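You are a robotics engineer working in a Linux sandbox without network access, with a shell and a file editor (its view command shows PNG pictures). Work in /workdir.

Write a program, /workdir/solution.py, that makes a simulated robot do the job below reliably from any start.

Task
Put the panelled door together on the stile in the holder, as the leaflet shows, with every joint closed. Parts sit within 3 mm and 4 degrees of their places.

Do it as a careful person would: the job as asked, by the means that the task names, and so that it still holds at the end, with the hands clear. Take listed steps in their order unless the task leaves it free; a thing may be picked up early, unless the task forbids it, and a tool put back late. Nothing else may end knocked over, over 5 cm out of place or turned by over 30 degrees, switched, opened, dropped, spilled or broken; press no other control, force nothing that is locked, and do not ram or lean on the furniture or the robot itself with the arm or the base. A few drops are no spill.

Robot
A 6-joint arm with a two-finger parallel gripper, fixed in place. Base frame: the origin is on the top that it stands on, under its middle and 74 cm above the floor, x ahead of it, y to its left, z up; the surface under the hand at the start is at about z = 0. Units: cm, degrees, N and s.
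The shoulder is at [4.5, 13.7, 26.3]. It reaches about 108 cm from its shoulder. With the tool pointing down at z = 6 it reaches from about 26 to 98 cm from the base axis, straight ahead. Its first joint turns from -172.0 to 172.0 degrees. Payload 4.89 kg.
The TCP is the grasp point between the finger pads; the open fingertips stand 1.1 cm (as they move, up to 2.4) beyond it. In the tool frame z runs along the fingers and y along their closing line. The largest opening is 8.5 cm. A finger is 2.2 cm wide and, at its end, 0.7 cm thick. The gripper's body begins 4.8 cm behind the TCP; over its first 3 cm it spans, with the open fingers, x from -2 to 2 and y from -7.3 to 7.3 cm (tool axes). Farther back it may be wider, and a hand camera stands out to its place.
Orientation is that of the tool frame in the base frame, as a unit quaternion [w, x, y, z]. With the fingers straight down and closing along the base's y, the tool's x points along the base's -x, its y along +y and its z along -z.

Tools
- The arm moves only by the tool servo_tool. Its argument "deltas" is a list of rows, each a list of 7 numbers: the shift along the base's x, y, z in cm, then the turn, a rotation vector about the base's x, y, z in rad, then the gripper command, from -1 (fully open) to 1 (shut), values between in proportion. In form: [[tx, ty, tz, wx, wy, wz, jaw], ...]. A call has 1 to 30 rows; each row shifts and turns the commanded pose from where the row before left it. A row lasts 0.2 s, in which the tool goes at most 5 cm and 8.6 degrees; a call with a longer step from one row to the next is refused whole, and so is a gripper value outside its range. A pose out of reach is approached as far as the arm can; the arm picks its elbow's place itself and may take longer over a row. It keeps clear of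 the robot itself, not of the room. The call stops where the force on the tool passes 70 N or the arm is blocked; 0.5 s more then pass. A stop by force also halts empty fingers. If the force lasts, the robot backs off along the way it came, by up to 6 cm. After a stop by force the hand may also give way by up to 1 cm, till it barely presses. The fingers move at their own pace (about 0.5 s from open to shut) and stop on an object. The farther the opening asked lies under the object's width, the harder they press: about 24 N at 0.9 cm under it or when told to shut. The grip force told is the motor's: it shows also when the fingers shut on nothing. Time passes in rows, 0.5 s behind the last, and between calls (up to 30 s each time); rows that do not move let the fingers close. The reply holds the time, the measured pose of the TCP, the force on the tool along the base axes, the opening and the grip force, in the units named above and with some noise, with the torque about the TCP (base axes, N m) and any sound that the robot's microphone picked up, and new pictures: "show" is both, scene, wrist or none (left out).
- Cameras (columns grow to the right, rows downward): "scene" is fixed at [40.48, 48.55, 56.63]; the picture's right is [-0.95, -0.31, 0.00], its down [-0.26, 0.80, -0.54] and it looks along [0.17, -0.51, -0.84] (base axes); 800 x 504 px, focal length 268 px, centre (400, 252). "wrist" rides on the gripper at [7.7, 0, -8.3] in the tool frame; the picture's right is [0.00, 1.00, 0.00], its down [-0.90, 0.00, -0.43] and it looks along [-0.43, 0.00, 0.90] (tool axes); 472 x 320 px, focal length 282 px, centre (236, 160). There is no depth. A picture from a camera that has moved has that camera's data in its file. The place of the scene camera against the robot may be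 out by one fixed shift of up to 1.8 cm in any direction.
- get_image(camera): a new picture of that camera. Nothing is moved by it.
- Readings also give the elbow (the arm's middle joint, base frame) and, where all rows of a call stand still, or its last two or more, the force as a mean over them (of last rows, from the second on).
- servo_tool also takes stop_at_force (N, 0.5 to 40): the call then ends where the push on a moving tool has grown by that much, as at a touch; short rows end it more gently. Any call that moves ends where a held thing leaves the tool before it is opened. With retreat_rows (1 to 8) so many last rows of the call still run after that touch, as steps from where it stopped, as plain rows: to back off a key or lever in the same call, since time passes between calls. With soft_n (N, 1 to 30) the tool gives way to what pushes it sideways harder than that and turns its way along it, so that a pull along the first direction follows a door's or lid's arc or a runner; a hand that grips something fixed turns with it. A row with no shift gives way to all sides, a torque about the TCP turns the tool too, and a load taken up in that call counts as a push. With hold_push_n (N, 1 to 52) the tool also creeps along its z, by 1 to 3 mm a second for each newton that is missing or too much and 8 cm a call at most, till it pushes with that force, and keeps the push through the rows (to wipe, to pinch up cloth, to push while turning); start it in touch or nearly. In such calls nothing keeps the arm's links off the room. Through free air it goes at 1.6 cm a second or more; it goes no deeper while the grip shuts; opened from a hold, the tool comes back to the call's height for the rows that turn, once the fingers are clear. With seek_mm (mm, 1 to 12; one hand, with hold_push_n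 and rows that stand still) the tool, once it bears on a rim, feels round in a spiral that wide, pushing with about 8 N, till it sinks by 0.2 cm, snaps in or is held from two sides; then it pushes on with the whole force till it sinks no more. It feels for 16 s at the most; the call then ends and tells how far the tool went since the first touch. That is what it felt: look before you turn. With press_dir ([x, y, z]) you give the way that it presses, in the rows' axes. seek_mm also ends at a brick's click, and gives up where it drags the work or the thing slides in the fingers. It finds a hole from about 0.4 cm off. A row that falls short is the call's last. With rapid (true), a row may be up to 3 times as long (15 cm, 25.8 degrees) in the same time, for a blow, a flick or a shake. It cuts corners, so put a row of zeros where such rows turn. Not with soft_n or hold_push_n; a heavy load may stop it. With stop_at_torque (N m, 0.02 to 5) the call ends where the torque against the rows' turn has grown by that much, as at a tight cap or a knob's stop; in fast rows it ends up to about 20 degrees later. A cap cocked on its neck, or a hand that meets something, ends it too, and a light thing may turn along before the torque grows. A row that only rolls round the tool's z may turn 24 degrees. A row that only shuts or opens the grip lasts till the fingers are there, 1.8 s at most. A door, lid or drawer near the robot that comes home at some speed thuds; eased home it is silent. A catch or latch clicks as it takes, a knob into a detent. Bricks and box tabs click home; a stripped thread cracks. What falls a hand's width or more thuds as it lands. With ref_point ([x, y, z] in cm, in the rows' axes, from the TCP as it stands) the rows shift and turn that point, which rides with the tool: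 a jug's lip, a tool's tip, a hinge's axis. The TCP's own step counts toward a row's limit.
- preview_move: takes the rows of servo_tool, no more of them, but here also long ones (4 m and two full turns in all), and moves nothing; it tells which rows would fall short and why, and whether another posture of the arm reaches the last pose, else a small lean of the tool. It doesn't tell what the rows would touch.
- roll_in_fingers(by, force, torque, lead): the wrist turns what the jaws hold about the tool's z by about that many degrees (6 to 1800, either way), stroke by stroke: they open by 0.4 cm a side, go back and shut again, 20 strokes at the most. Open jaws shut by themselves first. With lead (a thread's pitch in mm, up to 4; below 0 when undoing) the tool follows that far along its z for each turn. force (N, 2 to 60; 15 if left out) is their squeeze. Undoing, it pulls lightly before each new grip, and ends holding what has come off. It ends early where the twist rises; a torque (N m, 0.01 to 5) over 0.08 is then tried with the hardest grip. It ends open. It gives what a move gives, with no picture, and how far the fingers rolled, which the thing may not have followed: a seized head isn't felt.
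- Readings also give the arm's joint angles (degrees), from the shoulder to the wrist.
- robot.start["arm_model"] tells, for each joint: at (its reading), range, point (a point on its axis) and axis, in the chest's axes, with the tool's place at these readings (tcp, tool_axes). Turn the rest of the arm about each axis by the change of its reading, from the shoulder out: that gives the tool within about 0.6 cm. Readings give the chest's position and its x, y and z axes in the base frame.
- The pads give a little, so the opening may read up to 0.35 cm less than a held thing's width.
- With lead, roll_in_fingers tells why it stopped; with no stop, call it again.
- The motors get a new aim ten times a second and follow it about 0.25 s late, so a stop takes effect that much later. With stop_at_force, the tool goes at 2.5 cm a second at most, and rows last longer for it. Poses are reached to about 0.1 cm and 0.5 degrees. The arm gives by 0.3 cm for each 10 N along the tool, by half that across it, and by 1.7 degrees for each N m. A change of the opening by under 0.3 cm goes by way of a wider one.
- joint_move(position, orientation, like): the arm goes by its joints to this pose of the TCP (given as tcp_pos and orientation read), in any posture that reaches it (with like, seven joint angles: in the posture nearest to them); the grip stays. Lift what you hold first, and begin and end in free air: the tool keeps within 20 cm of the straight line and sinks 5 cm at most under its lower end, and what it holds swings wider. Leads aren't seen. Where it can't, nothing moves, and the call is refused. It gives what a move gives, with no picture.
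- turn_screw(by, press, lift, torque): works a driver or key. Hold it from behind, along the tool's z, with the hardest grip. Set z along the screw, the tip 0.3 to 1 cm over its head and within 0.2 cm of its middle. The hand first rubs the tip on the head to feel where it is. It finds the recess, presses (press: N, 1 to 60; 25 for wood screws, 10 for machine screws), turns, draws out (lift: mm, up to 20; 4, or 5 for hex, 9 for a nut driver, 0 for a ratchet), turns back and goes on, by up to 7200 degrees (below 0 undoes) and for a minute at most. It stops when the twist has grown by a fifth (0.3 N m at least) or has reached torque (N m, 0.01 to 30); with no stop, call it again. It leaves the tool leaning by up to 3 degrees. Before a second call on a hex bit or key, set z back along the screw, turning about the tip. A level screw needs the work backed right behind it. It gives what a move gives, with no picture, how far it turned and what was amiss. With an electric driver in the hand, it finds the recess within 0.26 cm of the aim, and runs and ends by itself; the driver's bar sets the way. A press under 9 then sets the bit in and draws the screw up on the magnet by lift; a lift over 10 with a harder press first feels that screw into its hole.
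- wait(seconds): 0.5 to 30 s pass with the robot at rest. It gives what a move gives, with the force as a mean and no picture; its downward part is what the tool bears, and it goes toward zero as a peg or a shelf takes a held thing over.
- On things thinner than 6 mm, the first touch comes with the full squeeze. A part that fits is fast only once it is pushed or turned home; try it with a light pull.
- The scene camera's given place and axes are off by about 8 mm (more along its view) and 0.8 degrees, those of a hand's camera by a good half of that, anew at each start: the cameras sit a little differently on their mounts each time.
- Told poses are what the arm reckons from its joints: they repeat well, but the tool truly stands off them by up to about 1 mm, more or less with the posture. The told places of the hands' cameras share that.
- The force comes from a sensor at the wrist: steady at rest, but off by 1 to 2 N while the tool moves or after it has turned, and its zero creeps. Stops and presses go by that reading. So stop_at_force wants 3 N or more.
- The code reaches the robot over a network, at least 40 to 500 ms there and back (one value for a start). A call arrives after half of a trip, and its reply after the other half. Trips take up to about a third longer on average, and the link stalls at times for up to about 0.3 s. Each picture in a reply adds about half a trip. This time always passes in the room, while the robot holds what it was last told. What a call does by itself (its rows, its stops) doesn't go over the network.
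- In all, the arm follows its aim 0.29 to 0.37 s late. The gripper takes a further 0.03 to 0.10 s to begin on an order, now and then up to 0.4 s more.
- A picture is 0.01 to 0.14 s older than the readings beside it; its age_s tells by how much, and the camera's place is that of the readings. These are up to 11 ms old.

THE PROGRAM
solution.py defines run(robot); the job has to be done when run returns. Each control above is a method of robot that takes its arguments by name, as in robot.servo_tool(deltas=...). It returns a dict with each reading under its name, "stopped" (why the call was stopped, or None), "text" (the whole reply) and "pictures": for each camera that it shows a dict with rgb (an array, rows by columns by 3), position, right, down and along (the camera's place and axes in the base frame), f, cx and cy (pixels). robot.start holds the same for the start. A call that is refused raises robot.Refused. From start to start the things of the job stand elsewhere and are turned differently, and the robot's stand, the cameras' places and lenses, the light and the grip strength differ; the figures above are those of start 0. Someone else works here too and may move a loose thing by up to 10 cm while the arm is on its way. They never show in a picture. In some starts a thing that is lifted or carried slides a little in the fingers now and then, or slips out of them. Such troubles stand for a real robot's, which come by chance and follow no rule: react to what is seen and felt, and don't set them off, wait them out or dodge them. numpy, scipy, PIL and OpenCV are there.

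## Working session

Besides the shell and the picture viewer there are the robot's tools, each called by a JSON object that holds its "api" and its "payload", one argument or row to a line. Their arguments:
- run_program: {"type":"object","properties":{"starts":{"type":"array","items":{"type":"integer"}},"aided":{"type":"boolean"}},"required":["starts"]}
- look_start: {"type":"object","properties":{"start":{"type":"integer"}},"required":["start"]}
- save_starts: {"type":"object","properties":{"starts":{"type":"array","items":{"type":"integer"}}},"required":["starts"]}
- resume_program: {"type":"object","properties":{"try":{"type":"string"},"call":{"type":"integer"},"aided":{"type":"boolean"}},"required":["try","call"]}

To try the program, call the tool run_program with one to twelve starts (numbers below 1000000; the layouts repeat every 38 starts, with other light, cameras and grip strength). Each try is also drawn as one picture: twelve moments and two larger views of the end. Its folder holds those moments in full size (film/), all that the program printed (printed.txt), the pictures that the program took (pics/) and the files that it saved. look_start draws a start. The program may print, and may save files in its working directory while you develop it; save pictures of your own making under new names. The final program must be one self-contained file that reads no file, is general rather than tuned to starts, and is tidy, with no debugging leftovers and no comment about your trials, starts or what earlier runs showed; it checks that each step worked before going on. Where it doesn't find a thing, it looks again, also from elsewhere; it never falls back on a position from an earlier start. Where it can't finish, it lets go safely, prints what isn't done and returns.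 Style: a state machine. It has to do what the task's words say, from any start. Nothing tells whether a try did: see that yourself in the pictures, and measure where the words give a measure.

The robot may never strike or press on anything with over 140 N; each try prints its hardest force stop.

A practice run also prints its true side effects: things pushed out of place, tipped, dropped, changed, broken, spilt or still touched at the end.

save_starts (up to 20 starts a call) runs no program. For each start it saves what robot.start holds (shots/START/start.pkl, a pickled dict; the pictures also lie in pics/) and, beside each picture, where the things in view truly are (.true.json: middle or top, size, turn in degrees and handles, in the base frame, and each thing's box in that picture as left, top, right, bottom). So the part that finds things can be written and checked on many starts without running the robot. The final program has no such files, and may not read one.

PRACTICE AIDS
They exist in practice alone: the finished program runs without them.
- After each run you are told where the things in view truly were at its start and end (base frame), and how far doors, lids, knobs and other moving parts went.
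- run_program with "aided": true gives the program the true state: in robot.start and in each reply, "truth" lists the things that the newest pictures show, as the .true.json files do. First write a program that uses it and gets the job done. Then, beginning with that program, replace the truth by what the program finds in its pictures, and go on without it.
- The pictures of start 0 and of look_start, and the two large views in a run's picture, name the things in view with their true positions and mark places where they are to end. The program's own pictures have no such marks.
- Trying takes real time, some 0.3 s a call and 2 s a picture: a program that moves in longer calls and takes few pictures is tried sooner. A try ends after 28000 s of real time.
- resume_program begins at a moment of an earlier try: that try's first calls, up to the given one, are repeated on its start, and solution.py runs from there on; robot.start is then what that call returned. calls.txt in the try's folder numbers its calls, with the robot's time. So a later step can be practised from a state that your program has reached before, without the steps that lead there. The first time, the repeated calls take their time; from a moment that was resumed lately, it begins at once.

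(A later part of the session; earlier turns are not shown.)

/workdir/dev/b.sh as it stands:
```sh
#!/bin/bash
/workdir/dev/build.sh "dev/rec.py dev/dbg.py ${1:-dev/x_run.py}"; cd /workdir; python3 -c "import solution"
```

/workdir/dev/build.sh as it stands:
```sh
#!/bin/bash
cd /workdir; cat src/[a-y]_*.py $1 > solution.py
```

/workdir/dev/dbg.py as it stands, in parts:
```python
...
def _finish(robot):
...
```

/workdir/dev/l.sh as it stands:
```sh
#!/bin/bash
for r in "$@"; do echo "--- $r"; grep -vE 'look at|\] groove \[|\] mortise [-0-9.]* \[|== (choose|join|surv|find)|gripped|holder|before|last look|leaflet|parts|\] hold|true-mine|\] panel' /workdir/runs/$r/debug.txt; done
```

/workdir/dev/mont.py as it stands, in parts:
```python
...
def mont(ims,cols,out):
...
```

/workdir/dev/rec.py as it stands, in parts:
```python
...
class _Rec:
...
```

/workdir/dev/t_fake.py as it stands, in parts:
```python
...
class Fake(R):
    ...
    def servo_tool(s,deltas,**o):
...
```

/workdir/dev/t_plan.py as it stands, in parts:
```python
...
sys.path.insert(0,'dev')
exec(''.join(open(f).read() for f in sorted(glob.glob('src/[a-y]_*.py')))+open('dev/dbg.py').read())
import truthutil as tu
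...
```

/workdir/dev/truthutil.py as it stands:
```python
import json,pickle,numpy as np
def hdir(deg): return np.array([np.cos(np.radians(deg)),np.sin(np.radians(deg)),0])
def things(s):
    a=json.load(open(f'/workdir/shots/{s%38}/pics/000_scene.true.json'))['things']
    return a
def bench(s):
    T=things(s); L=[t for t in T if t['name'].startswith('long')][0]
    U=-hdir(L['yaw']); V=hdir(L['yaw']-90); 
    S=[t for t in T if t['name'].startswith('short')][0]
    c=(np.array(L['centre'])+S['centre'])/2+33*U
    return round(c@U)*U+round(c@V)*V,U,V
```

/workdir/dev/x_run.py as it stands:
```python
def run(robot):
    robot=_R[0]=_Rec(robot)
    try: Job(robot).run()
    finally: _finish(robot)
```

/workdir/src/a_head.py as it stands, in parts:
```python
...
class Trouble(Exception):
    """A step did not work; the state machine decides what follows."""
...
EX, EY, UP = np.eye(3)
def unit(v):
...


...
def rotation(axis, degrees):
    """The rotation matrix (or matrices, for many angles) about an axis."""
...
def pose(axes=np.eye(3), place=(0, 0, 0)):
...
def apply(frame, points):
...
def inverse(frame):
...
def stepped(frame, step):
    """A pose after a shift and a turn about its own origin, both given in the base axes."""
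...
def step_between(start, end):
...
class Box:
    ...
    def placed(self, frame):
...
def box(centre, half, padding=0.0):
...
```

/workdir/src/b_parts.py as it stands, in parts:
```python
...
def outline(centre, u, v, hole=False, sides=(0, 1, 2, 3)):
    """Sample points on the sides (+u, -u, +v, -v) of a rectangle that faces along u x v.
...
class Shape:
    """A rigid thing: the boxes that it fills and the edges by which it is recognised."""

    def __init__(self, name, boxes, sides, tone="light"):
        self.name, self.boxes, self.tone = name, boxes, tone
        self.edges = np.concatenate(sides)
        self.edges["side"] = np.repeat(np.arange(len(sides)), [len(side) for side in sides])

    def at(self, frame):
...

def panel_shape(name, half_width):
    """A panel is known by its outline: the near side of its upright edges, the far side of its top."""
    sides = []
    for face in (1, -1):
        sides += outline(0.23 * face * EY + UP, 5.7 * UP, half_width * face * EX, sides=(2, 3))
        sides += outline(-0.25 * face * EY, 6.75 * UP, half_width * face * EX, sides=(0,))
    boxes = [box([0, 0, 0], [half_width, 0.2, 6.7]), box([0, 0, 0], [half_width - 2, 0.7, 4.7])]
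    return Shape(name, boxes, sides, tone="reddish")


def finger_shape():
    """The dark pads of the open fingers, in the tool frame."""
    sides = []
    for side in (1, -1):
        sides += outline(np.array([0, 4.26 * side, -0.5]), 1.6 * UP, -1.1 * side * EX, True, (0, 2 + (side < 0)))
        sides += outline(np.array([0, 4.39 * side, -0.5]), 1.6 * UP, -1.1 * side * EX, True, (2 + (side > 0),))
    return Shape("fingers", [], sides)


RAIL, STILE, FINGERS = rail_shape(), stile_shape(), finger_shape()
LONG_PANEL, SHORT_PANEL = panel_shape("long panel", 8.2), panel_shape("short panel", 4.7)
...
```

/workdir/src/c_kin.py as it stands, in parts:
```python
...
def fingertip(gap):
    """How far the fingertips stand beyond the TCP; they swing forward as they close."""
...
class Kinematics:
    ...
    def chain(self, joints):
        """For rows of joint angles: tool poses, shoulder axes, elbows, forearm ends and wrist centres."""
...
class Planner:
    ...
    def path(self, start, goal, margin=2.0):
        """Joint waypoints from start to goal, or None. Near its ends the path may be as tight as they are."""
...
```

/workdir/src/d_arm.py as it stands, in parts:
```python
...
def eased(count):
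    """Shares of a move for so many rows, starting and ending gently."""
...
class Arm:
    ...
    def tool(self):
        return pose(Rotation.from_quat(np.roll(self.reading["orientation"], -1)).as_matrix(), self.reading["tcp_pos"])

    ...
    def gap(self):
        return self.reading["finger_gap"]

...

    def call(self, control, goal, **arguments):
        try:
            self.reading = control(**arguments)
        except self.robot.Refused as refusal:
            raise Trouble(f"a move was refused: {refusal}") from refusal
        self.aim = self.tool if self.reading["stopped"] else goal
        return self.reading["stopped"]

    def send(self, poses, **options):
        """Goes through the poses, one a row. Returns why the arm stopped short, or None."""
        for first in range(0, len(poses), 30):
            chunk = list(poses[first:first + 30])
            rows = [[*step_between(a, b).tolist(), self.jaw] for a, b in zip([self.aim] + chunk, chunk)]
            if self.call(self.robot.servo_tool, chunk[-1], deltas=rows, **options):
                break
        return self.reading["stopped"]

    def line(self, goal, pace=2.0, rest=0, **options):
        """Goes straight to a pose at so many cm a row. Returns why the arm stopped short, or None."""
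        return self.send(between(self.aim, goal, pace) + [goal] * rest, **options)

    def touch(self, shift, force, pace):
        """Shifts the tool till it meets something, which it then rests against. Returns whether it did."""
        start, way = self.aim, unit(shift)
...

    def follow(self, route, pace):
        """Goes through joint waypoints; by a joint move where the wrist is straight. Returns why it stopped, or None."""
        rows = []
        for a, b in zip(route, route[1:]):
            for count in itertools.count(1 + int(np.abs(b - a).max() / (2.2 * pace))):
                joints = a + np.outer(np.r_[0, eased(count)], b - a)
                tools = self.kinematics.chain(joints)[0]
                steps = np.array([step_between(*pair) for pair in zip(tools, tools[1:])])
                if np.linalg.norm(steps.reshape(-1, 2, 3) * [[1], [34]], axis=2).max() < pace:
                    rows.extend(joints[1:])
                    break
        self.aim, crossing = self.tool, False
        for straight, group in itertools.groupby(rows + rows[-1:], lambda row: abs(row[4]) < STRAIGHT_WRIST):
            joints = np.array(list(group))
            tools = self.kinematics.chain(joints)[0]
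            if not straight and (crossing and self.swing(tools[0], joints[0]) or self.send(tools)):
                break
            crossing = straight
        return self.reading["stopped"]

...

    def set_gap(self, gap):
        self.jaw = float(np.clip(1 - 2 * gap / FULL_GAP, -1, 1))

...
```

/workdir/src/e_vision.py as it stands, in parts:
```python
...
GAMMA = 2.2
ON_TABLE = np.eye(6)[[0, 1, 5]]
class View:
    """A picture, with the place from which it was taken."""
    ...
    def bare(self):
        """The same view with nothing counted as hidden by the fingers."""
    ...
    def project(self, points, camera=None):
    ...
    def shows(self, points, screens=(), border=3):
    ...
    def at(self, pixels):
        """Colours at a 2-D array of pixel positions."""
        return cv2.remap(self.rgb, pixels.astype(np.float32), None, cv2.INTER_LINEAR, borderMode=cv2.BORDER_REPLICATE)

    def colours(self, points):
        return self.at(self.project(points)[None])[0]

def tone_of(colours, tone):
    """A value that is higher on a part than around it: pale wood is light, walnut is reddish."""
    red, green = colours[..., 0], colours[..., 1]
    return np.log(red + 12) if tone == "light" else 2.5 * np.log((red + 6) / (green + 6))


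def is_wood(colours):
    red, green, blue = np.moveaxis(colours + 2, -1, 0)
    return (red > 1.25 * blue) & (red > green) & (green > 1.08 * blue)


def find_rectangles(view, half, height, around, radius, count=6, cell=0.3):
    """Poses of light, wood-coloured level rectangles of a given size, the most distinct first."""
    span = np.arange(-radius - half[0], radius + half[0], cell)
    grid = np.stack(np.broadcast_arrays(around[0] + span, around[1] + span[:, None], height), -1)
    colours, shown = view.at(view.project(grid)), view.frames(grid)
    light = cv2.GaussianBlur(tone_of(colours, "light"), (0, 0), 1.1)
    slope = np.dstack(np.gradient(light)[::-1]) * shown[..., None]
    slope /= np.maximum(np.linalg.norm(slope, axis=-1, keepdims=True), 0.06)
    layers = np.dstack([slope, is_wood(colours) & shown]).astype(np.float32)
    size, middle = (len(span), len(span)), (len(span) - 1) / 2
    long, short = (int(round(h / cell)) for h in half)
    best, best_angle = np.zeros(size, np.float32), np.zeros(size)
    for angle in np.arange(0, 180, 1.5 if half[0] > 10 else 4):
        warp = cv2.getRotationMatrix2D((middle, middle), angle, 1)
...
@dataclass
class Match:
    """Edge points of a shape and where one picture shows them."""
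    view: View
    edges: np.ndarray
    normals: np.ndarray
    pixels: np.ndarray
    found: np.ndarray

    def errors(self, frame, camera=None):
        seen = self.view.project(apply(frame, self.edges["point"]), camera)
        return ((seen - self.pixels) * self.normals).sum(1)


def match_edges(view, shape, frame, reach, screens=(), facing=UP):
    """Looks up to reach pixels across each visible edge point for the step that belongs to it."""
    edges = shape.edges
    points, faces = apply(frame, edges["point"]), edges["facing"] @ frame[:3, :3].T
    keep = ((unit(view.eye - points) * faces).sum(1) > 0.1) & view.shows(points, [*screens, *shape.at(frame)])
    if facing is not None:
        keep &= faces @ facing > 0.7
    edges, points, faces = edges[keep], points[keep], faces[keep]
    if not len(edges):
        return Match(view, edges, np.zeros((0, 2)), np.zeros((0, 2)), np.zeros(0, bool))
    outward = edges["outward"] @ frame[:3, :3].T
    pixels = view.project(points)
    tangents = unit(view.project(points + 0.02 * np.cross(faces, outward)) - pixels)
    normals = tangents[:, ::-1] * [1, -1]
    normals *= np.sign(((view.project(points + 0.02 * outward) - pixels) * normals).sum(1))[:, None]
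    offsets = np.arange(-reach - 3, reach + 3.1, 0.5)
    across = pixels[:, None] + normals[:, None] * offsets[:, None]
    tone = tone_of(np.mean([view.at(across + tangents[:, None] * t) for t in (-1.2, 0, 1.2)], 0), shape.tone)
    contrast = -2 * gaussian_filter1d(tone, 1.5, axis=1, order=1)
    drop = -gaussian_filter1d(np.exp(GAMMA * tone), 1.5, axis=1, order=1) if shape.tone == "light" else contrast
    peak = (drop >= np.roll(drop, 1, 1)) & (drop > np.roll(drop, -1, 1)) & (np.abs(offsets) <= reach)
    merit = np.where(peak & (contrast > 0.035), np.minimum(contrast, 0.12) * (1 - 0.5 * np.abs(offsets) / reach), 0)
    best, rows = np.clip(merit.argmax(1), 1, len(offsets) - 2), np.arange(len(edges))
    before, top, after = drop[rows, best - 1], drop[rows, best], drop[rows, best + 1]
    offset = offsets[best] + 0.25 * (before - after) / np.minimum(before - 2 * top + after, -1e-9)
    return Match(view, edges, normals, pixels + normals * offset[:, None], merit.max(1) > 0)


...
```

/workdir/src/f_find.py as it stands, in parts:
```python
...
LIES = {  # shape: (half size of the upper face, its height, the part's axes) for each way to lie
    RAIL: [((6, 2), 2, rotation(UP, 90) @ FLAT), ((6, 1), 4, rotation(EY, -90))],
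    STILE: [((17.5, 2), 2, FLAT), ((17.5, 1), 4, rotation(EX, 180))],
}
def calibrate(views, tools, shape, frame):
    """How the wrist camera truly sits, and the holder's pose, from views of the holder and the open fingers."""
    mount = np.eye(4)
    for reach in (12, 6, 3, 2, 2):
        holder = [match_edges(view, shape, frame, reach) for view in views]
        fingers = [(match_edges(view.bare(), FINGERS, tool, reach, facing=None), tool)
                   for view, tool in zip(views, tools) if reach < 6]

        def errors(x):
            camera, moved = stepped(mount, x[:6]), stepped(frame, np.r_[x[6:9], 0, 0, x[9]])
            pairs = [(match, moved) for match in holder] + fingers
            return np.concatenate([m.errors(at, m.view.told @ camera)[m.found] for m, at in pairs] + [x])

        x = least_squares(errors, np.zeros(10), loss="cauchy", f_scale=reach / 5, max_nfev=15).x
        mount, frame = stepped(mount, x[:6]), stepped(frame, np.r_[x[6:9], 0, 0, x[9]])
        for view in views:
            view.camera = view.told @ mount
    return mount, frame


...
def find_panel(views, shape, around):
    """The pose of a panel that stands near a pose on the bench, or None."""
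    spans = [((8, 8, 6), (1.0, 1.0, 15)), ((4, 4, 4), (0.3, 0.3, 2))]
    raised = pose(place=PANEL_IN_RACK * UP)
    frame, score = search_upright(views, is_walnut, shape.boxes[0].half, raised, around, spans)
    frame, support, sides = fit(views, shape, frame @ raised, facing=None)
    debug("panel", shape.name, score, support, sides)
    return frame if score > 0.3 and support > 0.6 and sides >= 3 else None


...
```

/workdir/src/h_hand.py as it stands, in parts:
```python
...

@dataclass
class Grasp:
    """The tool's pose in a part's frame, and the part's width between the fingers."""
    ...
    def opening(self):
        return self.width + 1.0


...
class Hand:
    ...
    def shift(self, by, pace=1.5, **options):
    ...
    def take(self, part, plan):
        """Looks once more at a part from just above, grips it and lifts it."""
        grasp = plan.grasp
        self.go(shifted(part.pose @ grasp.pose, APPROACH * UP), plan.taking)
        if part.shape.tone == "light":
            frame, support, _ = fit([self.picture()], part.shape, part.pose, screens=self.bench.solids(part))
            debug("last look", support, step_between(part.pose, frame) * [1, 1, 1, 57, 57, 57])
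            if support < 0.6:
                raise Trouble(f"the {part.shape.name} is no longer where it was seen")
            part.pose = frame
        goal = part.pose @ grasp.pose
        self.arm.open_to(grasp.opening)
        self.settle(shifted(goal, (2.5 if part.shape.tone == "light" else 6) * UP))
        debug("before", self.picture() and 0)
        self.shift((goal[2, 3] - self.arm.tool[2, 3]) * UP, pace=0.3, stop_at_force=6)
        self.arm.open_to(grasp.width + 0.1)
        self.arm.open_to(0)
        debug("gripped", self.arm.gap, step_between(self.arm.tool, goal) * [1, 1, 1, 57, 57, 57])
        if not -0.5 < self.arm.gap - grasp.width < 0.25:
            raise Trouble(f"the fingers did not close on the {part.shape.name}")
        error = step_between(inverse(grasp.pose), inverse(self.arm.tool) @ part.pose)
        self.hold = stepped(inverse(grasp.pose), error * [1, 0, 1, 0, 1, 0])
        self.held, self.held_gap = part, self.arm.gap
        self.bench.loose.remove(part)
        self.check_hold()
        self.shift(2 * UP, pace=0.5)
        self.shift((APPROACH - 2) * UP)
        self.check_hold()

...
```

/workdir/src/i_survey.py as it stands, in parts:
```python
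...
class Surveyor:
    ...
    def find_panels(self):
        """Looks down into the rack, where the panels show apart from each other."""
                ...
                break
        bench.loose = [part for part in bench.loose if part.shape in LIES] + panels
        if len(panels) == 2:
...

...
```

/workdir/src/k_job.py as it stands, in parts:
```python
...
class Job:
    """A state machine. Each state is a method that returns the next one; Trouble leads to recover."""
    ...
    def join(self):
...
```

```bash
cd /workdir && for s in 1 7 6 9; do echo "-- $s"; dev/l.sh 018_start$s | cut -c1-120 | sed -n '/take long panel/,$p' | head -60; done
```

```text
-- 1
[198] == take long panel 1.24 1.0 1.0 [0,0,-1.0]
[218] sink 14.0 off [0.04,0,14.01] [-0.02,0.26,0.02] true [0.23,0,14.15] 0
[219] sink 12.2 off [0.04,0,12.25] [-0.02,0.26,0.02] true [0.23,0,12.35] 0
[222] sink -0.88 off [0.02,-0.02,0.01] [-0.02,0.26,0.06] true [0.23,0,0.15] 0
[224] sink -0.88 off [0.02,-0.04,0.01] [-0.02,0.26,0.02] true [0.23,0,0.15] 0
[232] == take short panel 8.32 -1.0 1.0 [0,0,-1.0]
[243] TROUBLE the fingers did not close on the short panel
[243] == recover short panel
[259] == take short panel 8.32 -1.0 1.0 [0,0,-1.0]
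[275] TROUBLE a move was refused: it found no way there; nothing moved
-- 7
[207] == take long panel 1.22 1.0 1.0 [0,0,-1.0]
[226] sink 14.0 off [0.04,0.03,14.7] [-0.32,-0.56,-0.26] true [0.39,0.03,14.91] 1
[231] sink 14.0 off [0.2,0.01,14.7] [-0.57,-0.32,-0.26] true [0.49,0.02,14.91] 1
[236] sink 14.0 off [-0.31,-0.01,13.96] [-0.32,-0.72,-0.26] true [-0.01,0.03,14.11] 1
[237] sink 12.2 off [-0.29,0.01,12.83] [-0.32,-0.4,-0.26] true [-0.01,0.03,13.01] 0
[242] sink 12.2 off [-0.37,0.08,12.77] [-0.57,-0.8,-0.75] true [-0.11,0.13,12.91] 0
[247] sink 12.2 off [-0.25,-0.1,12.66] [-0.16,-1.05,0.38] true [0.09,-0.07,12.91] 2
[252] sink 12.2 off [-0.24,0.06,12.78] [-0.49,-0.24,0.3] true [0.09,0.03,13.01] 0
[257] sink 12.2 off [-0.31,-0.05,12.16] [-0.57,-0.8,-0.59] true [-0.01,-0.07,12.41] 1
[260] sink -0.88 off [-0.28,-0.12,-0.07] [-0.65,-0.72,-0.59] true [-0.01,-0.07,0.21] 0
[262] sink -0.88 off [-0.29,-0.11,-0.07] [-0.65,-0.72,-0.59] true [-0.01,-0.07,0.21] 0
[270] == take short panel 3.84 1.0 1.0 [-0.37,0,-0.93]
[279] TROUBLE the fingers did not close on the short panel
[279] == recover short panel
[293] == take short panel 8.25 -1.0 1.0 [0,0,-1.0]
[309] TROUBLE a move was refused: it found no way there; nothing moved
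-- 6
-- 9
```

```bash
cd /workdir && sed -n '233,243p;270,276p' runs/018_start1/trace.txt | cut -c1-240; grep -E '\] panel|gripped' runs/018_start1/debug.txt runs/018_start7/debug.txt | cut -d: -f2; dev/l.sh 018_start9 | sed -n 2,14p; grep -E 'parts|look at' runs/018_start9/debug.txt | tail -4;  grep -E 'parts|last look' runs/018_start6/debug.txt | tail -5
```

```text
233 t=502.2 servo 29 [] p=[47.03,-0.22,39.41] F=[0.2,1.1,-3.1] M=[0.37,-0.12,0.17] g=8.51/0.1  
234 t=503.8 joint 0 [] p=[49.56,-11.55,36.2] F=[-0.3,2.0,-2.7] M=[0.11,-0.19,-0.03] g=8.51/0.1  
235 t=509.4 servo 24 [] p=[21.18,-15.05,20.1] F=[-0.3,-1.8,-2.9] M=[0.25,-0.04,0.05] g=8.51/0.1  
236 t=511.4 servo 4 [] p=[21.18,-15.06,20.09] F=[0.2,-1.9,-2.8] M=[0.26,0.03,0.06] g=2.39/0.0  
237 t=512.9 servo 3 [] p=[21.17,-15.04,18.62] F=[0.7,-1.9,-2.7] M=[0.25,0.1,0.06] g=2.39/0.0  
238 t=514.1 servo 2 [] p=[21.11,-15.13,18.52] F=[0.2,-2.5,-2.0] M=[0.34,0.04,0.07] g=2.39/0.1  
239 t=515.3 servo 2 [] p=[21.09,-15.03,18.62] F=[-0.3,-2.0,-2.5] M=[0.26,-0.04,0.05] g=2.39/0.1  
240 get_image {'camera': 'wrist'}
241 t=520.6 servo 21 [6] p=[21.08,-15.03,12.56] F=[-0.4,-0.5,0.5] M=[0.07,-0.04,0.0] g=2.39/0.2  
242 t=522.6 servo 4 [] p=[21.06,-15.02,12.57] F=[-0.7,0.0,0.6] M=[0.04,-0.08,-0.18] g=1.73/9.4  
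243 t=524.4 servo 4 [] p=[21.05,-15.02,12.57] F=[-0.3,0.2,0.1] M=[0.0,-0.05,-0.61] g=1.68/32.9  
270 t=592.2 servo 4 [] p=[21.31,-15.43,12.66] F=[-3.7,3.9,0.1] M=[0.23,0.36,0.01] g=1.45/37.9  
271 get_image {'camera': 'wrist'}
272 t=594.3 servo 5 [] p=[21.43,-15.52,14.66] F=[1.0,0.7,-1.3] M=[-0.1,0.13,-0.02] g=1.4/37.1  true-mine(tool)=[-0.11,-0.03,-0.15] y-135.0 t1 z[3.8,17.3]
273 t=595.9 servo 4 [] p=[21.4,-15.53,20.18] F=[0.1,0.7,-1.3] M=[-0.1,0.02,-0.01] g=1.4/38.2  true-mine(tool)=[-0.09,-0.02,-0.13] y-135.0 t1 z[9.3,22.8]
274 get_image {'camera': 'wrist'}
275 t=601.0 servo 20 [] p=[52.66,-6.65,38.48] F=[-1.1,0.6,-3.1] M=[0.07,-0.02,0.0] g=1.4/37.9  true-mine(tool)=[-0.07,0.05,-0.02] y-74.0 t85 z[36.8,39.5]
[20] panel long panel 0.78 0.82 6
[20] panel short panel 0.87 0.81 3
[34] gripped 2.0 [0.06,-0.06,0.02,0.1,0.05,-0.17]
[77] gripped 4.0 [0.03,-0.01,-0.04,-0.08,-0.38,0.41]
[119] gripped 4.0 [-0.02,-0.03,0.03,0.08,-0.26,-0.34]
[159] gripped 4.0 [0.03,0,0.05,-0.21,0.07,-0.11]
[198] panel long panel 0.84 0.68 3
[198] panel short panel 0.78 0.68 3
[208] gripped 1.4 [0.04,0.06,0.06,0,0,0.3]
[232] panel short panel 0.81 0.63 3
[243] gripped 1.68 [0.08,-0.05,0.03,0.31,-0.36,0.6]
[259] panel short panel 0.82 0.72 3
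[270] gripped 1.45 [0.05,-0.1,-0.06,-0.67,-0.77,0.19]
[20] panel long panel 0.7 0.71 4
[20] panel short panel 0.87 0.74 3
[35] gripped 2.0 [0.03,-0.07,0.03,-0.32,-0.03,-0.07]
[79] gripped 4.0 [0.03,0,-0.02,0.31,0.17,0.15]
[121] gripped 4.0 [-0.02,0.06,-0.05,-0.11,-0.03,0.22]
[170] gripped 4.0 [-0.02,-0.05,-0.07,0.32,0.03,-0.32]
[207] panel long panel 0.75 0.78 3
[207] panel short panel 0.8 0.67 3
[216] gripped 1.45 [0.06,0.04,0.12,-0.08,-0.24,1.01]
[270] panel short panel 0.53 0.71 3
[279] gripped 1.8 [-0.13,-0.02,0.14,0.32,0.97,-1.18]
[293] panel short panel 0.74 0.86 3
[304] gripped 1.48 [-0.14,-0.07,0.01,-0.08,1.37,-0.17]
[10] calibrated 4 [54.27,12.07,-0.02] 0.99 0.57 [0.14,0.29,-0.64,0.01,0,0.02]
[24] == take first stile 0.48 1.0 1.0 [0,0,-1.0]
[45] wiped -5.8 off [-0.6,-0.02,2.39] [0.2,3.97,-0.21] true [-0.59,-0.07,2.42] 4
[47] wall 0 off [-0.32,-0.11,1.6] [-0.22,4.15,0.19] true [-0.31,-0.07,1.62] 4
[48] level 29.54 off [-0.44,-0.13,0.9] [-0.17,0.04,0.15] true [-0.45,-0.07,0.92] 3
[49] sink -1.0 off [-0.38,-0.12,0.23] [-0.21,-0.07,0.15] true [-0.45,-0.07,0.92] 3
[51] sink -1.0 off [-0.39,-0.12,0.23] [-0.06,0,0.25] true [-0.45,-0.07,0.92] 3
[61] TROUBLE the rail is no longer where it was seen
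[61] == recover middle rail
[77] TROUBLE the rail is no longer where it was seen
[77] == recover middle rail
[88] TROUBLE the rail is no longer where it was seen
[88] == recover middle rail
[86] parts ('long panel', [34.1, -14.4, 8.5]) ('short panel', [27.6, -7.9, 8.5]) ('stile', [39.5, 15.2, 1.0]) ('rail', [69.8, 31.5, 1.0]) ('rail', [76.9, 50.9, 1.0]) ('rail', [79.1, 35.4, 1.0])
[88] look at rail 0.3 [0.05,0.04,0,0,0,-0.15]
[97] parts ('long panel', [34.1, -14.4, 8.5]) ('short panel', [27.6, -7.9, 8.5]) ('stile', [39.5, 15.2, 1.0]) ('rail', [69.8, 31.5, 1.0]) ('rail', [76.9, 50.9, 1.0]) ('rail', [79.1, 35.4, 1.0])
[99] look at rail 0.28 [0.06,0.05,0,0,0,-0.21]
[90] last look 0.9 [-0.02,0.04,0,0,0,0.02]
[132] last look 0.02 [-0.05,0.14,0,0,0,0.17]
[141] parts ('long panel', [34.4, 3.9, 8.4]) ('short panel', [25.4, 3.8, 8.4]) ('stile', [20.8, 37.2, 0.9])
[149] parts ('long panel', [34.4, 3.9, 8.4]) ('short panel', [25.4, 3.8, 8.4]) ('stile', [20.8, 37.2, 0.9])
[157] parts ('long panel', [34.4, 3.9, 8.4]) ('short panel', [25.4, 3.8, 8.4]) ('stile', [20.8, 37.2, 0.9])
```

```bash
cd /workdir && cat > dev/ov.py <<'E'
import sys,pickle,glob
sys.path.insert(0,'dev')
exec(''.join(open(f).read() for f in sorted(glob.glob('src/[a-y]_*.py')))+open('dev/dbg.py').read())
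from mont import mont
import truthutil as tu
def load(r): return pickle.load(open(f'runs/{r}/log.pkl','rb'))['log']
def toolof(e): return pose(Rotation.from_quat(np.roll(e['last']["orientation"],-1)).as_matrix(),e['last']["tcp_pos"])
def viewof(e):
    tool,gap=toolof(e),e['last']['finger_gap']
    f=[box([0,s*(gap/2+1),fingertip(gap)-5],[1.2,1,5.1]).placed(tool) for s in (1,-1)]
    return View(e['pic'],e['mount'],f)
def draw(view,shape,frame,z=4,reach=3,facing=None,size=(140,110),label='',centre=None,marks=True):
    m=match_edges(view,shape,frame,reach,facing=facing)
    c=view.project(frame[:3,3]) if centre is None else np.array(centre); o=c-np.array(size)/2
    M=np.array([[z,0,-z*o[0]],[0,z,-z*o[1]]],float)
    im=cv2.warpAffine(view.rgb[...,::-1].astype(np.uint8),M,(int(size[0]*z),int(size[1]*z)),flags=cv2.INTER_CUBIC)
    if marks:
      for p,q,f in zip(view.project(apply(frame,m.edges['point'])),m.pixels,m.found):
        cv2.circle(im,tuple(((p-o)*z).round().astype(int).tolist()),1,(0,255,0) if f else (0,0,255),-1)
        if f: cv2.circle(im,tuple(((q-o)*z).round().astype(int).tolist()),1,(255,0,0),-1)
    cv2.putText(im,label,(3,12),0,.45,(0,255,255),1)
    return im
E
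cat > /tmp/a.py <<'E'
exec(open('dev/ov.py').read())
ims=[]
for r,s,ns in (('018_start1',1,(196,198,230,232)),('018_start7',7,(268,270))):
    for e in load(r):
        if e['n'] in ns:
            t=[t for t in tu.things(s) if t['name'].startswith('short' if e['n']!=196 else 'long')][0]
            ims.append(draw(viewof(e),SHORT_PANEL if e['n']!=196 else LONG_PANEL,pose(rotation(UP,t['yaw']),np.array(t['centre'])-.1*UP),label=f"{s} {e['n']}",size=(120,110)))
mont(ims,3,'view/a.png')
E
python3 /tmp/a.py
```

```text
(no output)
```

View /workdir/view/a.png

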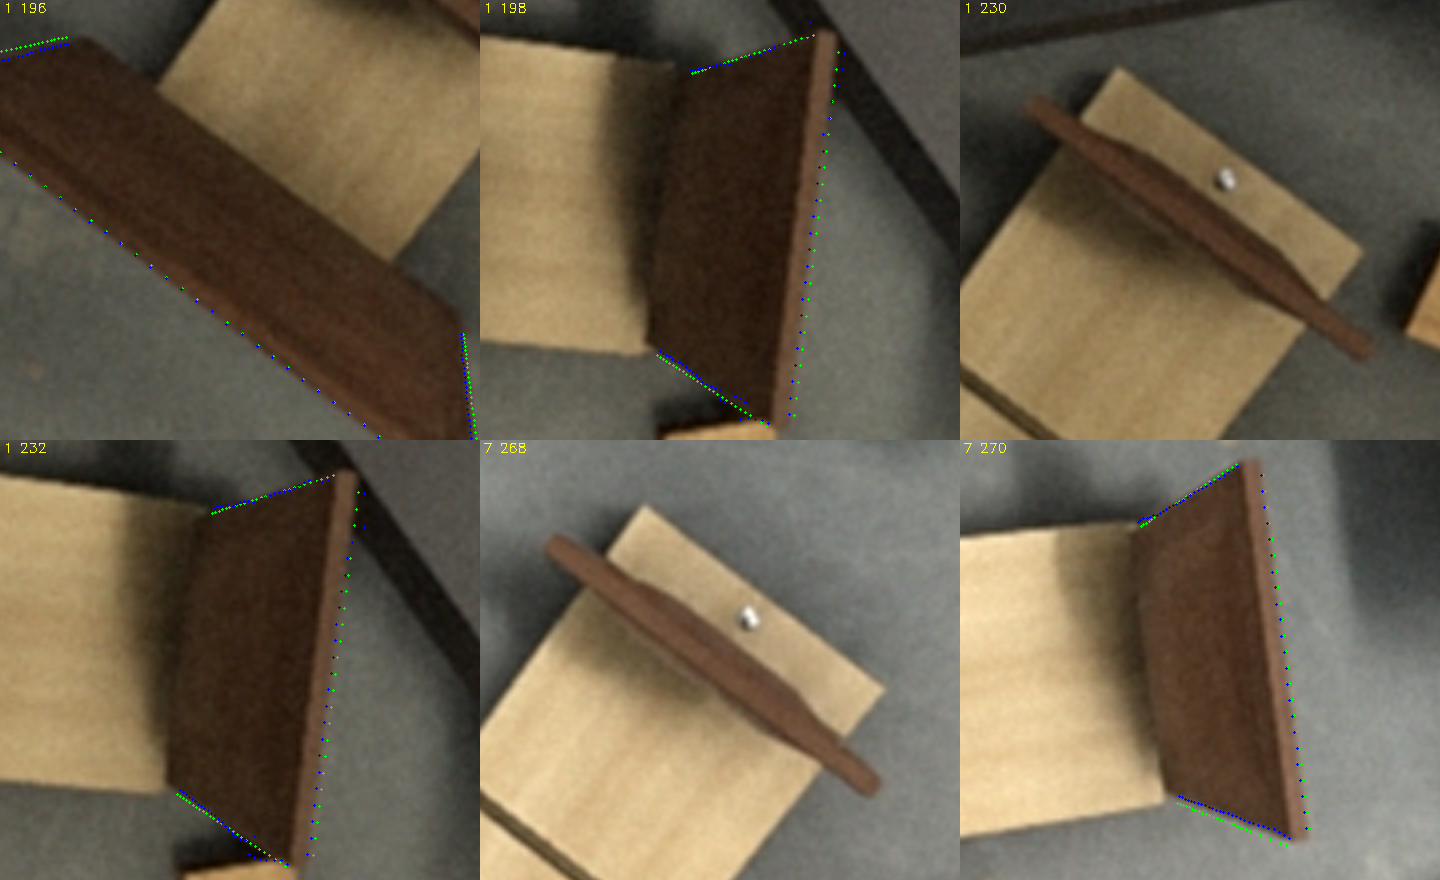

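```bash
cd /workdir && cat > dev/t_pan.py <<'E'
exec(open('dev/ov.py').read())
debug=lambda *a:None
E=[]
for r in sys.argv[1:]:
    s=int(r.split('start')[1]); L=load(r); txt=open(f'runs/{r}/debug.txt').read().split('\n')
    for l in txt:
        if '] panel' not in l: continue
        n=int(l[1:l.index(']')]); i=[e['n'] for e in L].index(n); name='long' if 'long' in l else 'short'
        shape=LONG_PANEL if name=='long' else SHORT_PANEL
        t=[t for t in tu.things(s) if t['name'].startswith(name)][0]
        c,U,V=tu.bench(s); H=L[i]['holder']
        views=[viewof(L[i-1]),viewof(L[i])]
        rec=[]; debug=lambda *a:rec.append(a)
        f=find_panel(views,shape,H@pose(place=[-33.4,.3,0]))
        if f is None: print(r,n,name,'NONE',rec); continue
        T=inverse(H)@f; e=np.r_[T[:3,3]-[-33,-4.5 if name=='long' else 4.5,8.55],(np.degrees(np.arctan2(T[1,0],T[0,0]))+90)%180-90]
        E.append(e); print(r,n,name,e.round(2),np.round(rec[0][2:],2))
print(np.mean(E,0).round(2),np.std(E,0).round(2))
E
python3 dev/t_pan.py 018_start1 018_start7 018_start6 018_start9
```

```text
018_start1 20 long [-0.08  0.12  0.    0.07] [0.69 0.8  6.  ]
018_start1 20 short [-0.07  0.18  0.   -2.34] [0.86 0.81 3.  ]
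018_start1 198 long [ 0.33 -0.07  0.   -2.18] [0.8  0.78 3.  ]
018_start1 198 short [-0.06  0.16  0.   -2.23] [0.8  0.73 3.  ]
018_start1 232 short [ 0.05  0.06  0.   -0.84] [0.8  0.71 3.  ]
018_start1 259 short [ 0.17 -0.42  0.    0.1 ] [0.81 0.72 3.  ]
018_start7 20 long [-0.21  0.11 -0.    0.12] [0.74 0.71 4.  ]
018_start7 20 short [-0.18  0.34 -0.   -6.02] [0.87 0.74 3.  ]
018_start7 207 long [-0.16  0.14 -0.   -0.  ] [0.75 0.67 3.  ]
018_start7 207 short [-0.18  0.35 -0.   -5.59] [0.82 0.77 3.  ]
018_start7 270 short [-0.12  0.04 -0.   -0.06] [0.8 0.7 3. ]
018_start7 293 short [ 0.05  0.8  -0.   -0.12] [0.75 0.85 3.  ]
018_start6 20 long [-0.03  0.03 -0.   -0.04] [0.86 0.81 3.  ]
018_start6 20 short [-0.13  0.28 -0.   -4.8 ] [0.83 0.75 3.  ]
018_start9 20 long [ 0.05 -0.26 -0.   -0.03] [0.72 0.72 4.  ]
018_start9 20 short [-0.02 -0.09 -0.   -4.42] [0.87 0.78 3.  ]
[-0.04  0.11 -0.   -1.77] [0.14 0.27 0.   2.18]
```

```bash
cd /workdir && python3 - <<'E'
p='src/e_vision.py'; s=open(p).read()
a=s.index('def tone_of'); b=s.index('def is_wood')
s=s[:a]+'''def lightness(colours):
    return np.log(colours[..., 0] + 12)


'''+s[b:]
s=s.replace('tone_of(colours, "light")','lightness(colours)')
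a=s.index('@dataclass\nclass Match')
s=s[:a]+'''class Match:
    """The visible edge points of a shape, and the steps in a picture within reach pixels across each of them.

    An edge of a "lit" shape is a step from light to dark on its upper faces; else it is any change of colour.
    """

    def __init__(self, view, shape, frame, reach, screens=(), lit=True):
        edges = shape.edges
        points, faces = apply(frame, edges["point"]), edges["facing"] @ frame[:3, :3].T
        keep = ((unit(view.eye - points) * faces).sum(1) > 0.1) & view.shows(points, [*screens, *shape.at(frame)])
        if lit and shape.boxes:
            keep &= faces[:, 2] > 0.7
        self.view, self.edges, self.reach = view, edges[keep], reach
        points, faces, outward = points[keep], faces[keep], self.edges["outward"] @ frame[:3, :3].T
        self.pixels = view.project(points)
        tangents = unit(view.project(points + 0.02 * np.cross(faces, outward)) - self.pixels)
        self.normals = tangents[:, ::-1] * [1, -1]
        self.normals *= np.sign(((view.project(points + 0.02 * outward) - self.pixels) * self.normals).sum(1))[:, None]
        offsets = np.arange(-reach - 3, reach + 3.1, 0.5)
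        across = self.pixels[:, None] + self.normals[:, None] * offsets[:, None]
        colours = np.mean([view.at(across + tangents[:, None] * t) for t in (-1.2, 0, 1.2)], 0) + 12
        contrast, drop = (-2 * gaussian_filter1d(tone, 1.5, axis=1, order=1) for tone in (np.log(colours), colours ** GAMMA))
        contrast, drop = (step[..., 0] if lit else np.abs(step).mean(-1) for step in (contrast, drop))
        self.strength = np.tanh(np.maximum(contrast, 0) / 0.15)
        peak = (drop >= np.roll(drop, 1, 1)) & (drop > np.roll(drop, -1, 1)) & (np.abs(offsets) <= reach)
        merit = np.where(peak & (contrast > 0.035), np.minimum(contrast, 0.12) * (1 - 0.5 * np.abs(offsets) / reach), 0)
        best, rows = np.clip(merit.argmax(1), 1, len(offsets) - 2), np.arange(len(points))
        before, top, after = drop[rows, best - 1], drop[rows, best], drop[rows, best + 1]
        self.offsets = offsets[best] + 0.25 * (before - after) / np.minimum(before - 2 * top + after, -1e-9)
        self.found = merit.max(1) > 0

    def shifts(self, frame, camera=None):
        """By how many pixels the edge points move across their edges if the shape or the camera stands otherwise."""
        return ((self.view.project(apply(frame, self.edges["point"]), camera) - self.pixels) * self.normals).sum(1)

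    def errors(self, frame, camera=None):
        return (self.shifts(frame, camera) - self.offsets)[self.found]


def vote(views, shape, frame, spans, screens=(), lit=True, reach=20):
    """The pose within +/- spans (three rows of shift and turn) at which a shape's edges meet the most contrast."""
    grid = np.array(list(itertools.product(np.linspace(-1, 1, 23), repeat=3)), np.float32)
    score = -0.5 * np.abs(grid).sum(1)
    for view in views:
        match = Match(view, shape, frame, reach, screens, lit)
        rates = np.array([10 * match.shifts(stepped(frame, span / 10)) for span in spans], np.float32)
        columns = np.clip(2 * (grid @ rates + reach + 3) + 0.5, 0, match.strength.shape[1] - 1).astype(int)
        score += match.strength[np.arange(len(match.edges)), columns].sum(1)
    return stepped(frame, grid[score.argmax()] @ spans)


def fit(views, shape, frame, freedom=ON_TABLE, reaches=(6, 3, 2), screens=(), lit=True):
    """Moves a pose along the given freedoms till the shape's edges lie on those in the pictures.

    Returns the pose, the share of the visible edges that the pictures bear out, and how many sides were in view.
    """
    stiffness = 0.3 * np.linalg.norm(freedom * [1, 1, 1, 8, 8, 8], axis=1)
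    for reach in reaches:
        matches = [Match(view, shape, frame, reach, screens, lit) for view in views]

        def errors(amounts):
            moved = stepped(frame, amounts @ freedom)
            return np.concatenate([match.errors(moved) for match in matches] + [amounts * stiffness])

        amounts = least_squares(errors, np.zeros(len(freedom)), loss="cauchy", f_scale=reach / 5, max_nfev=15).x
        frame = stepped(frame, amounts @ freedom)
    sides = np.concatenate([match.edges["side"] for match in matches])
    borne_out = np.concatenate([m.edges["side"][m.found][np.abs(m.errors(frame)) < 1.1] for m in matches])
    shares = [(borne_out == side).sum() / count for side, count in enumerate(np.bincount(sides)) if count >= 3]
    return frame, float(np.mean(shares)) if shares else 0.0, len(shares)
'''
s=s.replace('''        """Colours at a 2-D array of pixel positions."""
''','''        """Colours at a 2-D array of pixel positions."""
        if not pixels.size:
            return np.zeros((*pixels.shape[:2], 3))
''')
open(p,'w').write(s)
p='src/f_find.py'; s=open(p).read()
s=s.replace('match_edges(view, shape, frame, reach)','Match(view, shape, frame, reach)').replace('match_edges(view.bare(), FINGERS, tool, reach, facing=None)','Match(view.bare(), FINGERS, tool, reach)').replace('camera)[m.found] for','camera) for')
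import re
s=re.sub(r'tone_of\((.*), "light"\)',r'lightness(\1)',s)
s=s.replace('''    frame, support, sides = fit(views, shape, frame @ raised, facing=None)
''','''    frame = vote(views, shape, frame @ raised, ON_TABLE * [1.2, 1.2, 0, 0, 0, 0.15], lit=False)
    frame, support, sides = fit(views, shape, frame, reaches=(2, 1.5), lit=False)
''')
open(p,'w').write(s)
p='src/b_parts.py'; s=open(p).read()
s=s.replace('''    def __init__(self, name, boxes, sides, tone="light"):
        self.name, self.boxes, self.tone = name, boxes, tone''','''    def __init__(self, name, boxes, sides):
        self.name, self.boxes = name, boxes''')
a=s.index('def panel_shape'); b=s.index('def finger_shape')
s=s[:a]+'''def panel_shape(name, half_width):
    sides = outline(6.75 * UP, half_width * EX, 0.25 * EY)
    for face in (1, -1):
        sides += outline(0.25 * face * EY + UP, 5.7 * UP, half_width * face * EX, sides=(2, 3))
    return Shape(name, [box([0, 0, 0], [half_width, 0.2, 6.7]), box([0, 0, 0], [half_width - 2, 0.7, 4.7])], sides)


'''+s[b:]
open(p,'w').write(s)
p='src/h_hand.py'; s=open(p).read()
s=s.replace('part.shape.tone == "light"','part.shape in LIES').replace('facing=None','lit=False')
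open(p,'w').write(s)
E
python3 dev/t_pan.py 018_start1 018_start7 018_start6 018_start9 016_start0 016_start2 016_start7 | awk '{$1=substr($1,10)};1'
```

```text
1 20 long [0.04 0.1 0. 0.08] [0.69 0.95 8. ]
1 20 short [ 0.02 0.14 0. -0.08] [0.86 0.96 6. ]
1 198 long [0.06 0.02 0. 0.04] [0.8 0.96 6. ]
1 198 short [0.06 0.09 0. 0.24] [0.8 0.94 6. ]
1 232 short [0.04 0.09 0. 0.24] [0.8 0.96 6. ]
1 259 short [ 0.06 -0.35 0. 0.09] [0.81 0.82 6. ]
7 20 long [ 0. 0.03 -0. 0.02] [0.74 0.85 6. ]
7 20 short [ 0.02 0.09 -0. 0.05] [0.87 0.96 6. ]
7 207 long [ 0.07 0.07 -0. 0.02] [0.75 0.92 6. ]
7 207 short [ 0.06 0.12 -0. 0.23] [0.82 0.94 6. ]
7 270 short [ 0.05 0.11 -0. 0.34] [0.8 0.92 6. ]
7 293 short [ 0.05 0.85 -0. -0.15] [0.75 0.88 6. ]
6 20 long [ 0.05 -0. -0. 0.05] [0.86 0.88 6. ]
6 20 short [ 0.04 0.07 -0. 0.05] [0.83 0.96 6. ]
9 20 long NONE [('panel', 'long panel', np.float64(0.7214285714285715), 0.5972222222222222, 6)]
9 20 short [ 0.12 -0.23 -0. 0.05] [0.87 0.95 6. ]
0 18 long [ 0.05 -0.16 -0. -0.01] [0.38 0.92 4. ]
0 18 short [ 0.06 -0.06 -0. -0.05] [0.45 0.99 6. ]
0 20 long [ 0.06 -0.14 -0. 0.01] [0.83 0.96 6. ]
0 20 short [ 0.06 -0.06 -0. 0.03] [0.88 1. 6. ]
2 22 long [-0.03 -0.16 -0. 0. ] [0.34 0.87 4. ]
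2 22 short [-0.02 -0.03 -0. -0.08] [0.46 0.97 6. ]
2 24 long [-0.04 -0.15 -0. -0.02] [0.78 0.93 6. ]
2 24 short [-0.04 -0.04 -0. 0.07] [0.88 0.98 6. ]
7 18 long NONE [('panel', 'long panel', np.float64(0.35000000000000003), 0.3055555555555556, 4)]
7 18 short NONE [('panel', 'short panel', np.float64(0.32857142857142857), 0.46467391304347827, 4)]
7 20 long [ 0. 0.06 -0. -0. ] [0.78 0.9 6. ]
7 20 short [-3.45 -8.94 -0. -0.08] [0.69 0.64 6. ]
7 206 long NONE [('panel', 'long panel', np.float64(0.29107142857142854), 0.6597222222222222, 4)]
7 206 short [ 0.01 0.11 -0. 0.15] [0.49 0.99 6. ]
7 208 long [ 0.03 0.05 -0. -0.03] [0.61 0.88 4. ]
7 208 short [ 0.02 0.11 -0. 0.06] [0.92 0.99 6. ]
7 210 long [ 0.06 0.17 -0. 0.07] [0.66 0.81 4. ]
7 210 short [ 0.04 0.12 -0. 0.13] [0.92 0.99 6. ]
7 220 long NONE [('panel', 'long panel', np.float64(0.29107142857142854), 0.9027777777777778, 4)]
7 220 short [ 0.05 0.14 -0. 0.22] [0.49 0.99 6. ]
7 222 long [ 0.07 0.07 -0. -0.03] [0.59 0.78 4. ]
7 222 short [ 0.04 0.14 -0. 0.14] [0.91 1. 6. ]
7 224 long [ 0.09 0.17 -0. -0.03] [0.65 0.7 4. ]
7 224 short [ 0.05 0.14 -0. 0.12] [0.94 1. 6. ]
7 234 long NONE [('panel', 'long panel', np.float64(0.2964285714285715), 0.7777777777777778, 4)]
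7 234 short [ 0.04 0.13 -0. 0.14] [0.48 1. 6. ]
7 236 long [ 0.08 0.07 -0. -0.05] [0.6 0.8 4. ]
7 236 short [ 0.04 0.13 -0. 0.1 ] [0.92 0.99 6. ]
7 238 long [ 0.1 0.17 -0. 0.01] [0.6 0.7 4. ]
7 238 short [ 0.05 0.13 -0. 0.12] [0.94 1. 6. ]
 -0.17 -0. 0.06] [0.55 1.41 0. 0.1 ]
```

```bash
cd /workdir && cat > dev/x_cross.py <<'E'
def run(robot):
    robot=_R[0]=_Rec(robot)
    job=Job(robot); robot.job=job; hand=job.hand; arm=hand.arm; K=arm.kinematics
    try:
        hand.shift(8*UP,pace=4)
        q0=arm.joints
        for dq4,step,ph in ((0,6,0),(40,6,3),(80,4,1),(-40,7,2)):
            a=q0+[0,0,0,dq4,0,0]; a[4]=24+ph
            arm.follow([arm.joints,a],4)
            for sg in (1,-1):
                Q=np.tile(a,(int(48/step)+1,1)); Q[:,4]=a[4]-step*np.arange(len(Q)); Q=Q[::sg]
                arm.aim=arm.tool
                st=arm.send(K.chain(Q)[0])
                print(dq4,step,sg,st,(arm.joints-Q[-1]).round(1),arm.reading['clock'])
            if abs(arm.joints-a).max()>10: break
    finally: _finish(robot)
E
dev/b.sh dev/x_cross.py
```

```text
(no output)
```

{"api": "run_program", "payload": {
  "starts": [1],
  "aided": true
}}

```text
start 1: the program ran to its end; ended at 37 s after 13 calls; force stops 0; side effects: none; picture: runs/019_start1/film.png
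truly, at the start (base frame, cm): door stile middle [33.1, 7.2, 1.0], turned -121.0 degrees; end rail middle [55.5, 29.7, 1.0], turned -127.0 degrees; end rail middle [79.1, 36.8, 1.0], turned -167.0 degrees; twin-grooved rail middle [73.8, 27.6, 1.0], turned -133.0 degrees; long walnut panel middle [27.2, -21.6, 8.6], turned -135.0 degrees; short walnut panel middle [20.9, -15.2, 8.6], turned -135.0 degrees; door stile middle [48.8, -4.0, 2.0], turned -132.0 degrees; leaflet middle [82.9, 4.5, 13.3], turned -139.0 degrees
truly, at the end (base frame, cm): door stile middle [33.1, 7.2, 1.0], turned -121.0 degrees; end rail middle [55.5, 29.7, 1.0], turned -127.0 degrees; end rail middle [79.1, 36.8, 1.0], turned -167.0 degrees; twin-grooved rail middle [73.8, 27.6, 1.0], turned -133.0 degrees; long walnut panel middle [27.2, -21.6, 8.6], turned -135.0 degrees; short walnut panel middle [20.9, -15.2, 8.6], turned -135.0 degrees; door stile middle [48.8, -4.0, 2.0], turned -132.0 degrees
0 6 1 None [ 0.   0.2 -0.2  0.3  0.1  0.4] 7.4
0 6 -1 None [-0.1 -0.1  0.1  0.1 -0.2  0. ] 10.0
40 6 1 None [ 0.   0.  -0.1  0.1  0.   0.1] 15.3
40 6 -1 None [ 0.  -0.1  0.  -0.3 -0.1 -0.2] 17.9
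80 4 1 None [-0.1  0.  -0.2  0.4  0.2  0.7] 23.9
80 4 -1 None [-0.1  0.2  0.   0.6 -0.3  0.2] 27.4
-40 7 1 None [-0.2  0.  -0.2  0.   0.6  0. ] 34.6
-40 7 -1 None [-0.2 -0.2  0.3  0.1 -0.5  0.3] 36.8
```

```bash
cd /workdir && python3 - <<'E'
p='src/d_arm.py'; s=open(p).read()
a=s.index('    def follow(self'); b=s.index('    def set_gap')
s=s[:a]+'''    def follow(self, route, pace):
        """Goes through joint waypoints. Returns why the arm stopped short, or None."""
        rows = []
        for a, b in zip(route, route[1:]):
            for count in itertools.count(1 + int(np.abs(b - a).max() / (2.2 * pace))):
                tools = self.kinematics.chain(a + np.outer(np.r_[0, eased(count)], b - a))[0]
                steps = np.array([step_between(*pair) for pair in zip(tools, tools[1:])])
                if np.linalg.norm(steps.reshape(-1, 2, 3) * [[1], [34]], axis=2).max() < pace:
                    rows.extend(tools[1:])
                    break
        stopped = self.send(rows + rows[-1:])
        return stopped or ("the arm took another posture" if np.abs(self.joints - route[-1]).max() > 15 else None)

'''+s[b:]
a=s.index('    def call(self'); b=s.index('    def line(self')
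s=s[:a]+'''    def send(self, poses, **options):
        """Goes through the poses, one a row. Returns why the arm stopped short, or None."""
        for first in range(0, len(poses), 30):
            chunk = list(poses[first:first + 30])
            rows = [[*step_between(a, b).tolist(), self.jaw] for a, b in zip([self.aim] + chunk, chunk)]
            try:
                self.reading = self.robot.servo_tool(deltas=rows, **options)
            except self.robot.Refused as refusal:
                raise Trouble(f"a move was refused: {refusal}") from refusal
            self.aim = self.tool if self.reading["stopped"] else chunk[-1]
            if self.reading["stopped"]:
                break
        return self.reading["stopped"]

'''+s[b:]
open(p,'w').write(s)
p='src/h_hand.py'; s=open(p).read()
s=s.replace("        return self.width + 1.0\n","        return max(self.width + 1.0, 3.0)\n")
open(p,'w').write(s)
E
dev/b.sh
```

```text
(no output)
```

{"api": "run_program", "payload": {
  "starts": [1,7],
  "aided": true
}}

```text
start 1: the program ran to its end; ended at 871 s after 449 calls; force stops 0; side effects: door stile is still touched; picture: runs/020_start1/film.png
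truly, at the start (base frame, cm): door stile middle [33.1, 7.2, 1.0], turned -121.0 degrees; end rail middle [55.5, 29.7, 1.0], turned -127.0 degrees; end rail middle [79.1, 36.8, 1.0], turned -167.0 degrees; twin-grooved rail middle [73.8, 27.6, 1.0], turned -133.0 degrees; long walnut panel middle [27.2, -21.6, 8.6], turned -135.0 degrees; short walnut panel middle [20.9, -15.2, 8.6], turned -135.0 degrees; door stile middle [48.8, -4.0, 2.0], turned -132.0 degrees; leaflet middle [82.9, 4.5, 13.3], turned -139.0 degrees
truly, at the end (base frame, cm): door stile middle [47.7, 4.5, 21.5], turned 45.0 degrees; end rail middle [36.4, -6.0, 11.2], turned 45.0 degrees; end rail middle [58.3, 15.9, 11.2], turned -135.0 degrees; twin-grooved rail middle [44.9, 2.5, 11.2], turned 45.0 degrees; long walnut panel middle [51.7, 9.2, 11.2], turned -135.0 degrees; short walnut panel middle [40.6, -1.9, 11.2], turned 45.0 degrees; door stile middle [47.4, 5.0, 3.2], turned -135.0 degrees; leaflet middle [82.9, 4.5, 13.3], turned -139.0 degrees
take: the rail is no longer where it was seen
join: the stile does not find its way in

start 7: the program ran to its end; ended at 831 s after 405 calls; force stops 0; side effects: door panel short is still touched; picture: runs/020_start7/film.png
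truly, at the start (base frame, cm): door stile middle [17.2, 37.2, 1.0], turned -105.0 degrees; end rail middle [27.1, 66.1, 1.0], turned -90.0 degrees; end rail middle [23.9, 85.2, 1.0], turned -83.0 degrees; twin-grooved rail middle [29.9, 72.8, 1.0], turned -94.0 degrees; long walnut panel middle [34.5, 9.0, 8.6], turned -90.0 degrees; short walnut panel middle [25.5, 9.0, 8.6], turned -90.0 degrees; door stile middle [39.1, 43.1, 2.0], turned 99.0 degrees; leaflet middle [55.4, 71.1, 13.3], turned -91.0 degrees
truly, at the end (base frame, cm): door stile middle [17.2, 37.2, 1.0], turned -105.0 degrees; end rail middle [30.0, 26.2, 11.3], turned 90.0 degrees; end rail middle [30.0, 57.5, 11.2], turned -91.0 degrees; twin-grooved rail middle [30.0, 33.3, 11.3], turned -90.0 degrees; long walnut panel middle [30.0, 47.3, 12.0], turned -88.0 degrees; short walnut panel middle [30.2, 32.4, 25.1], turned -90.0 degrees; door stile middle [30.0, 42.0, 3.2], turned -90.0 degrees
join: the short panel does not find its way in
```

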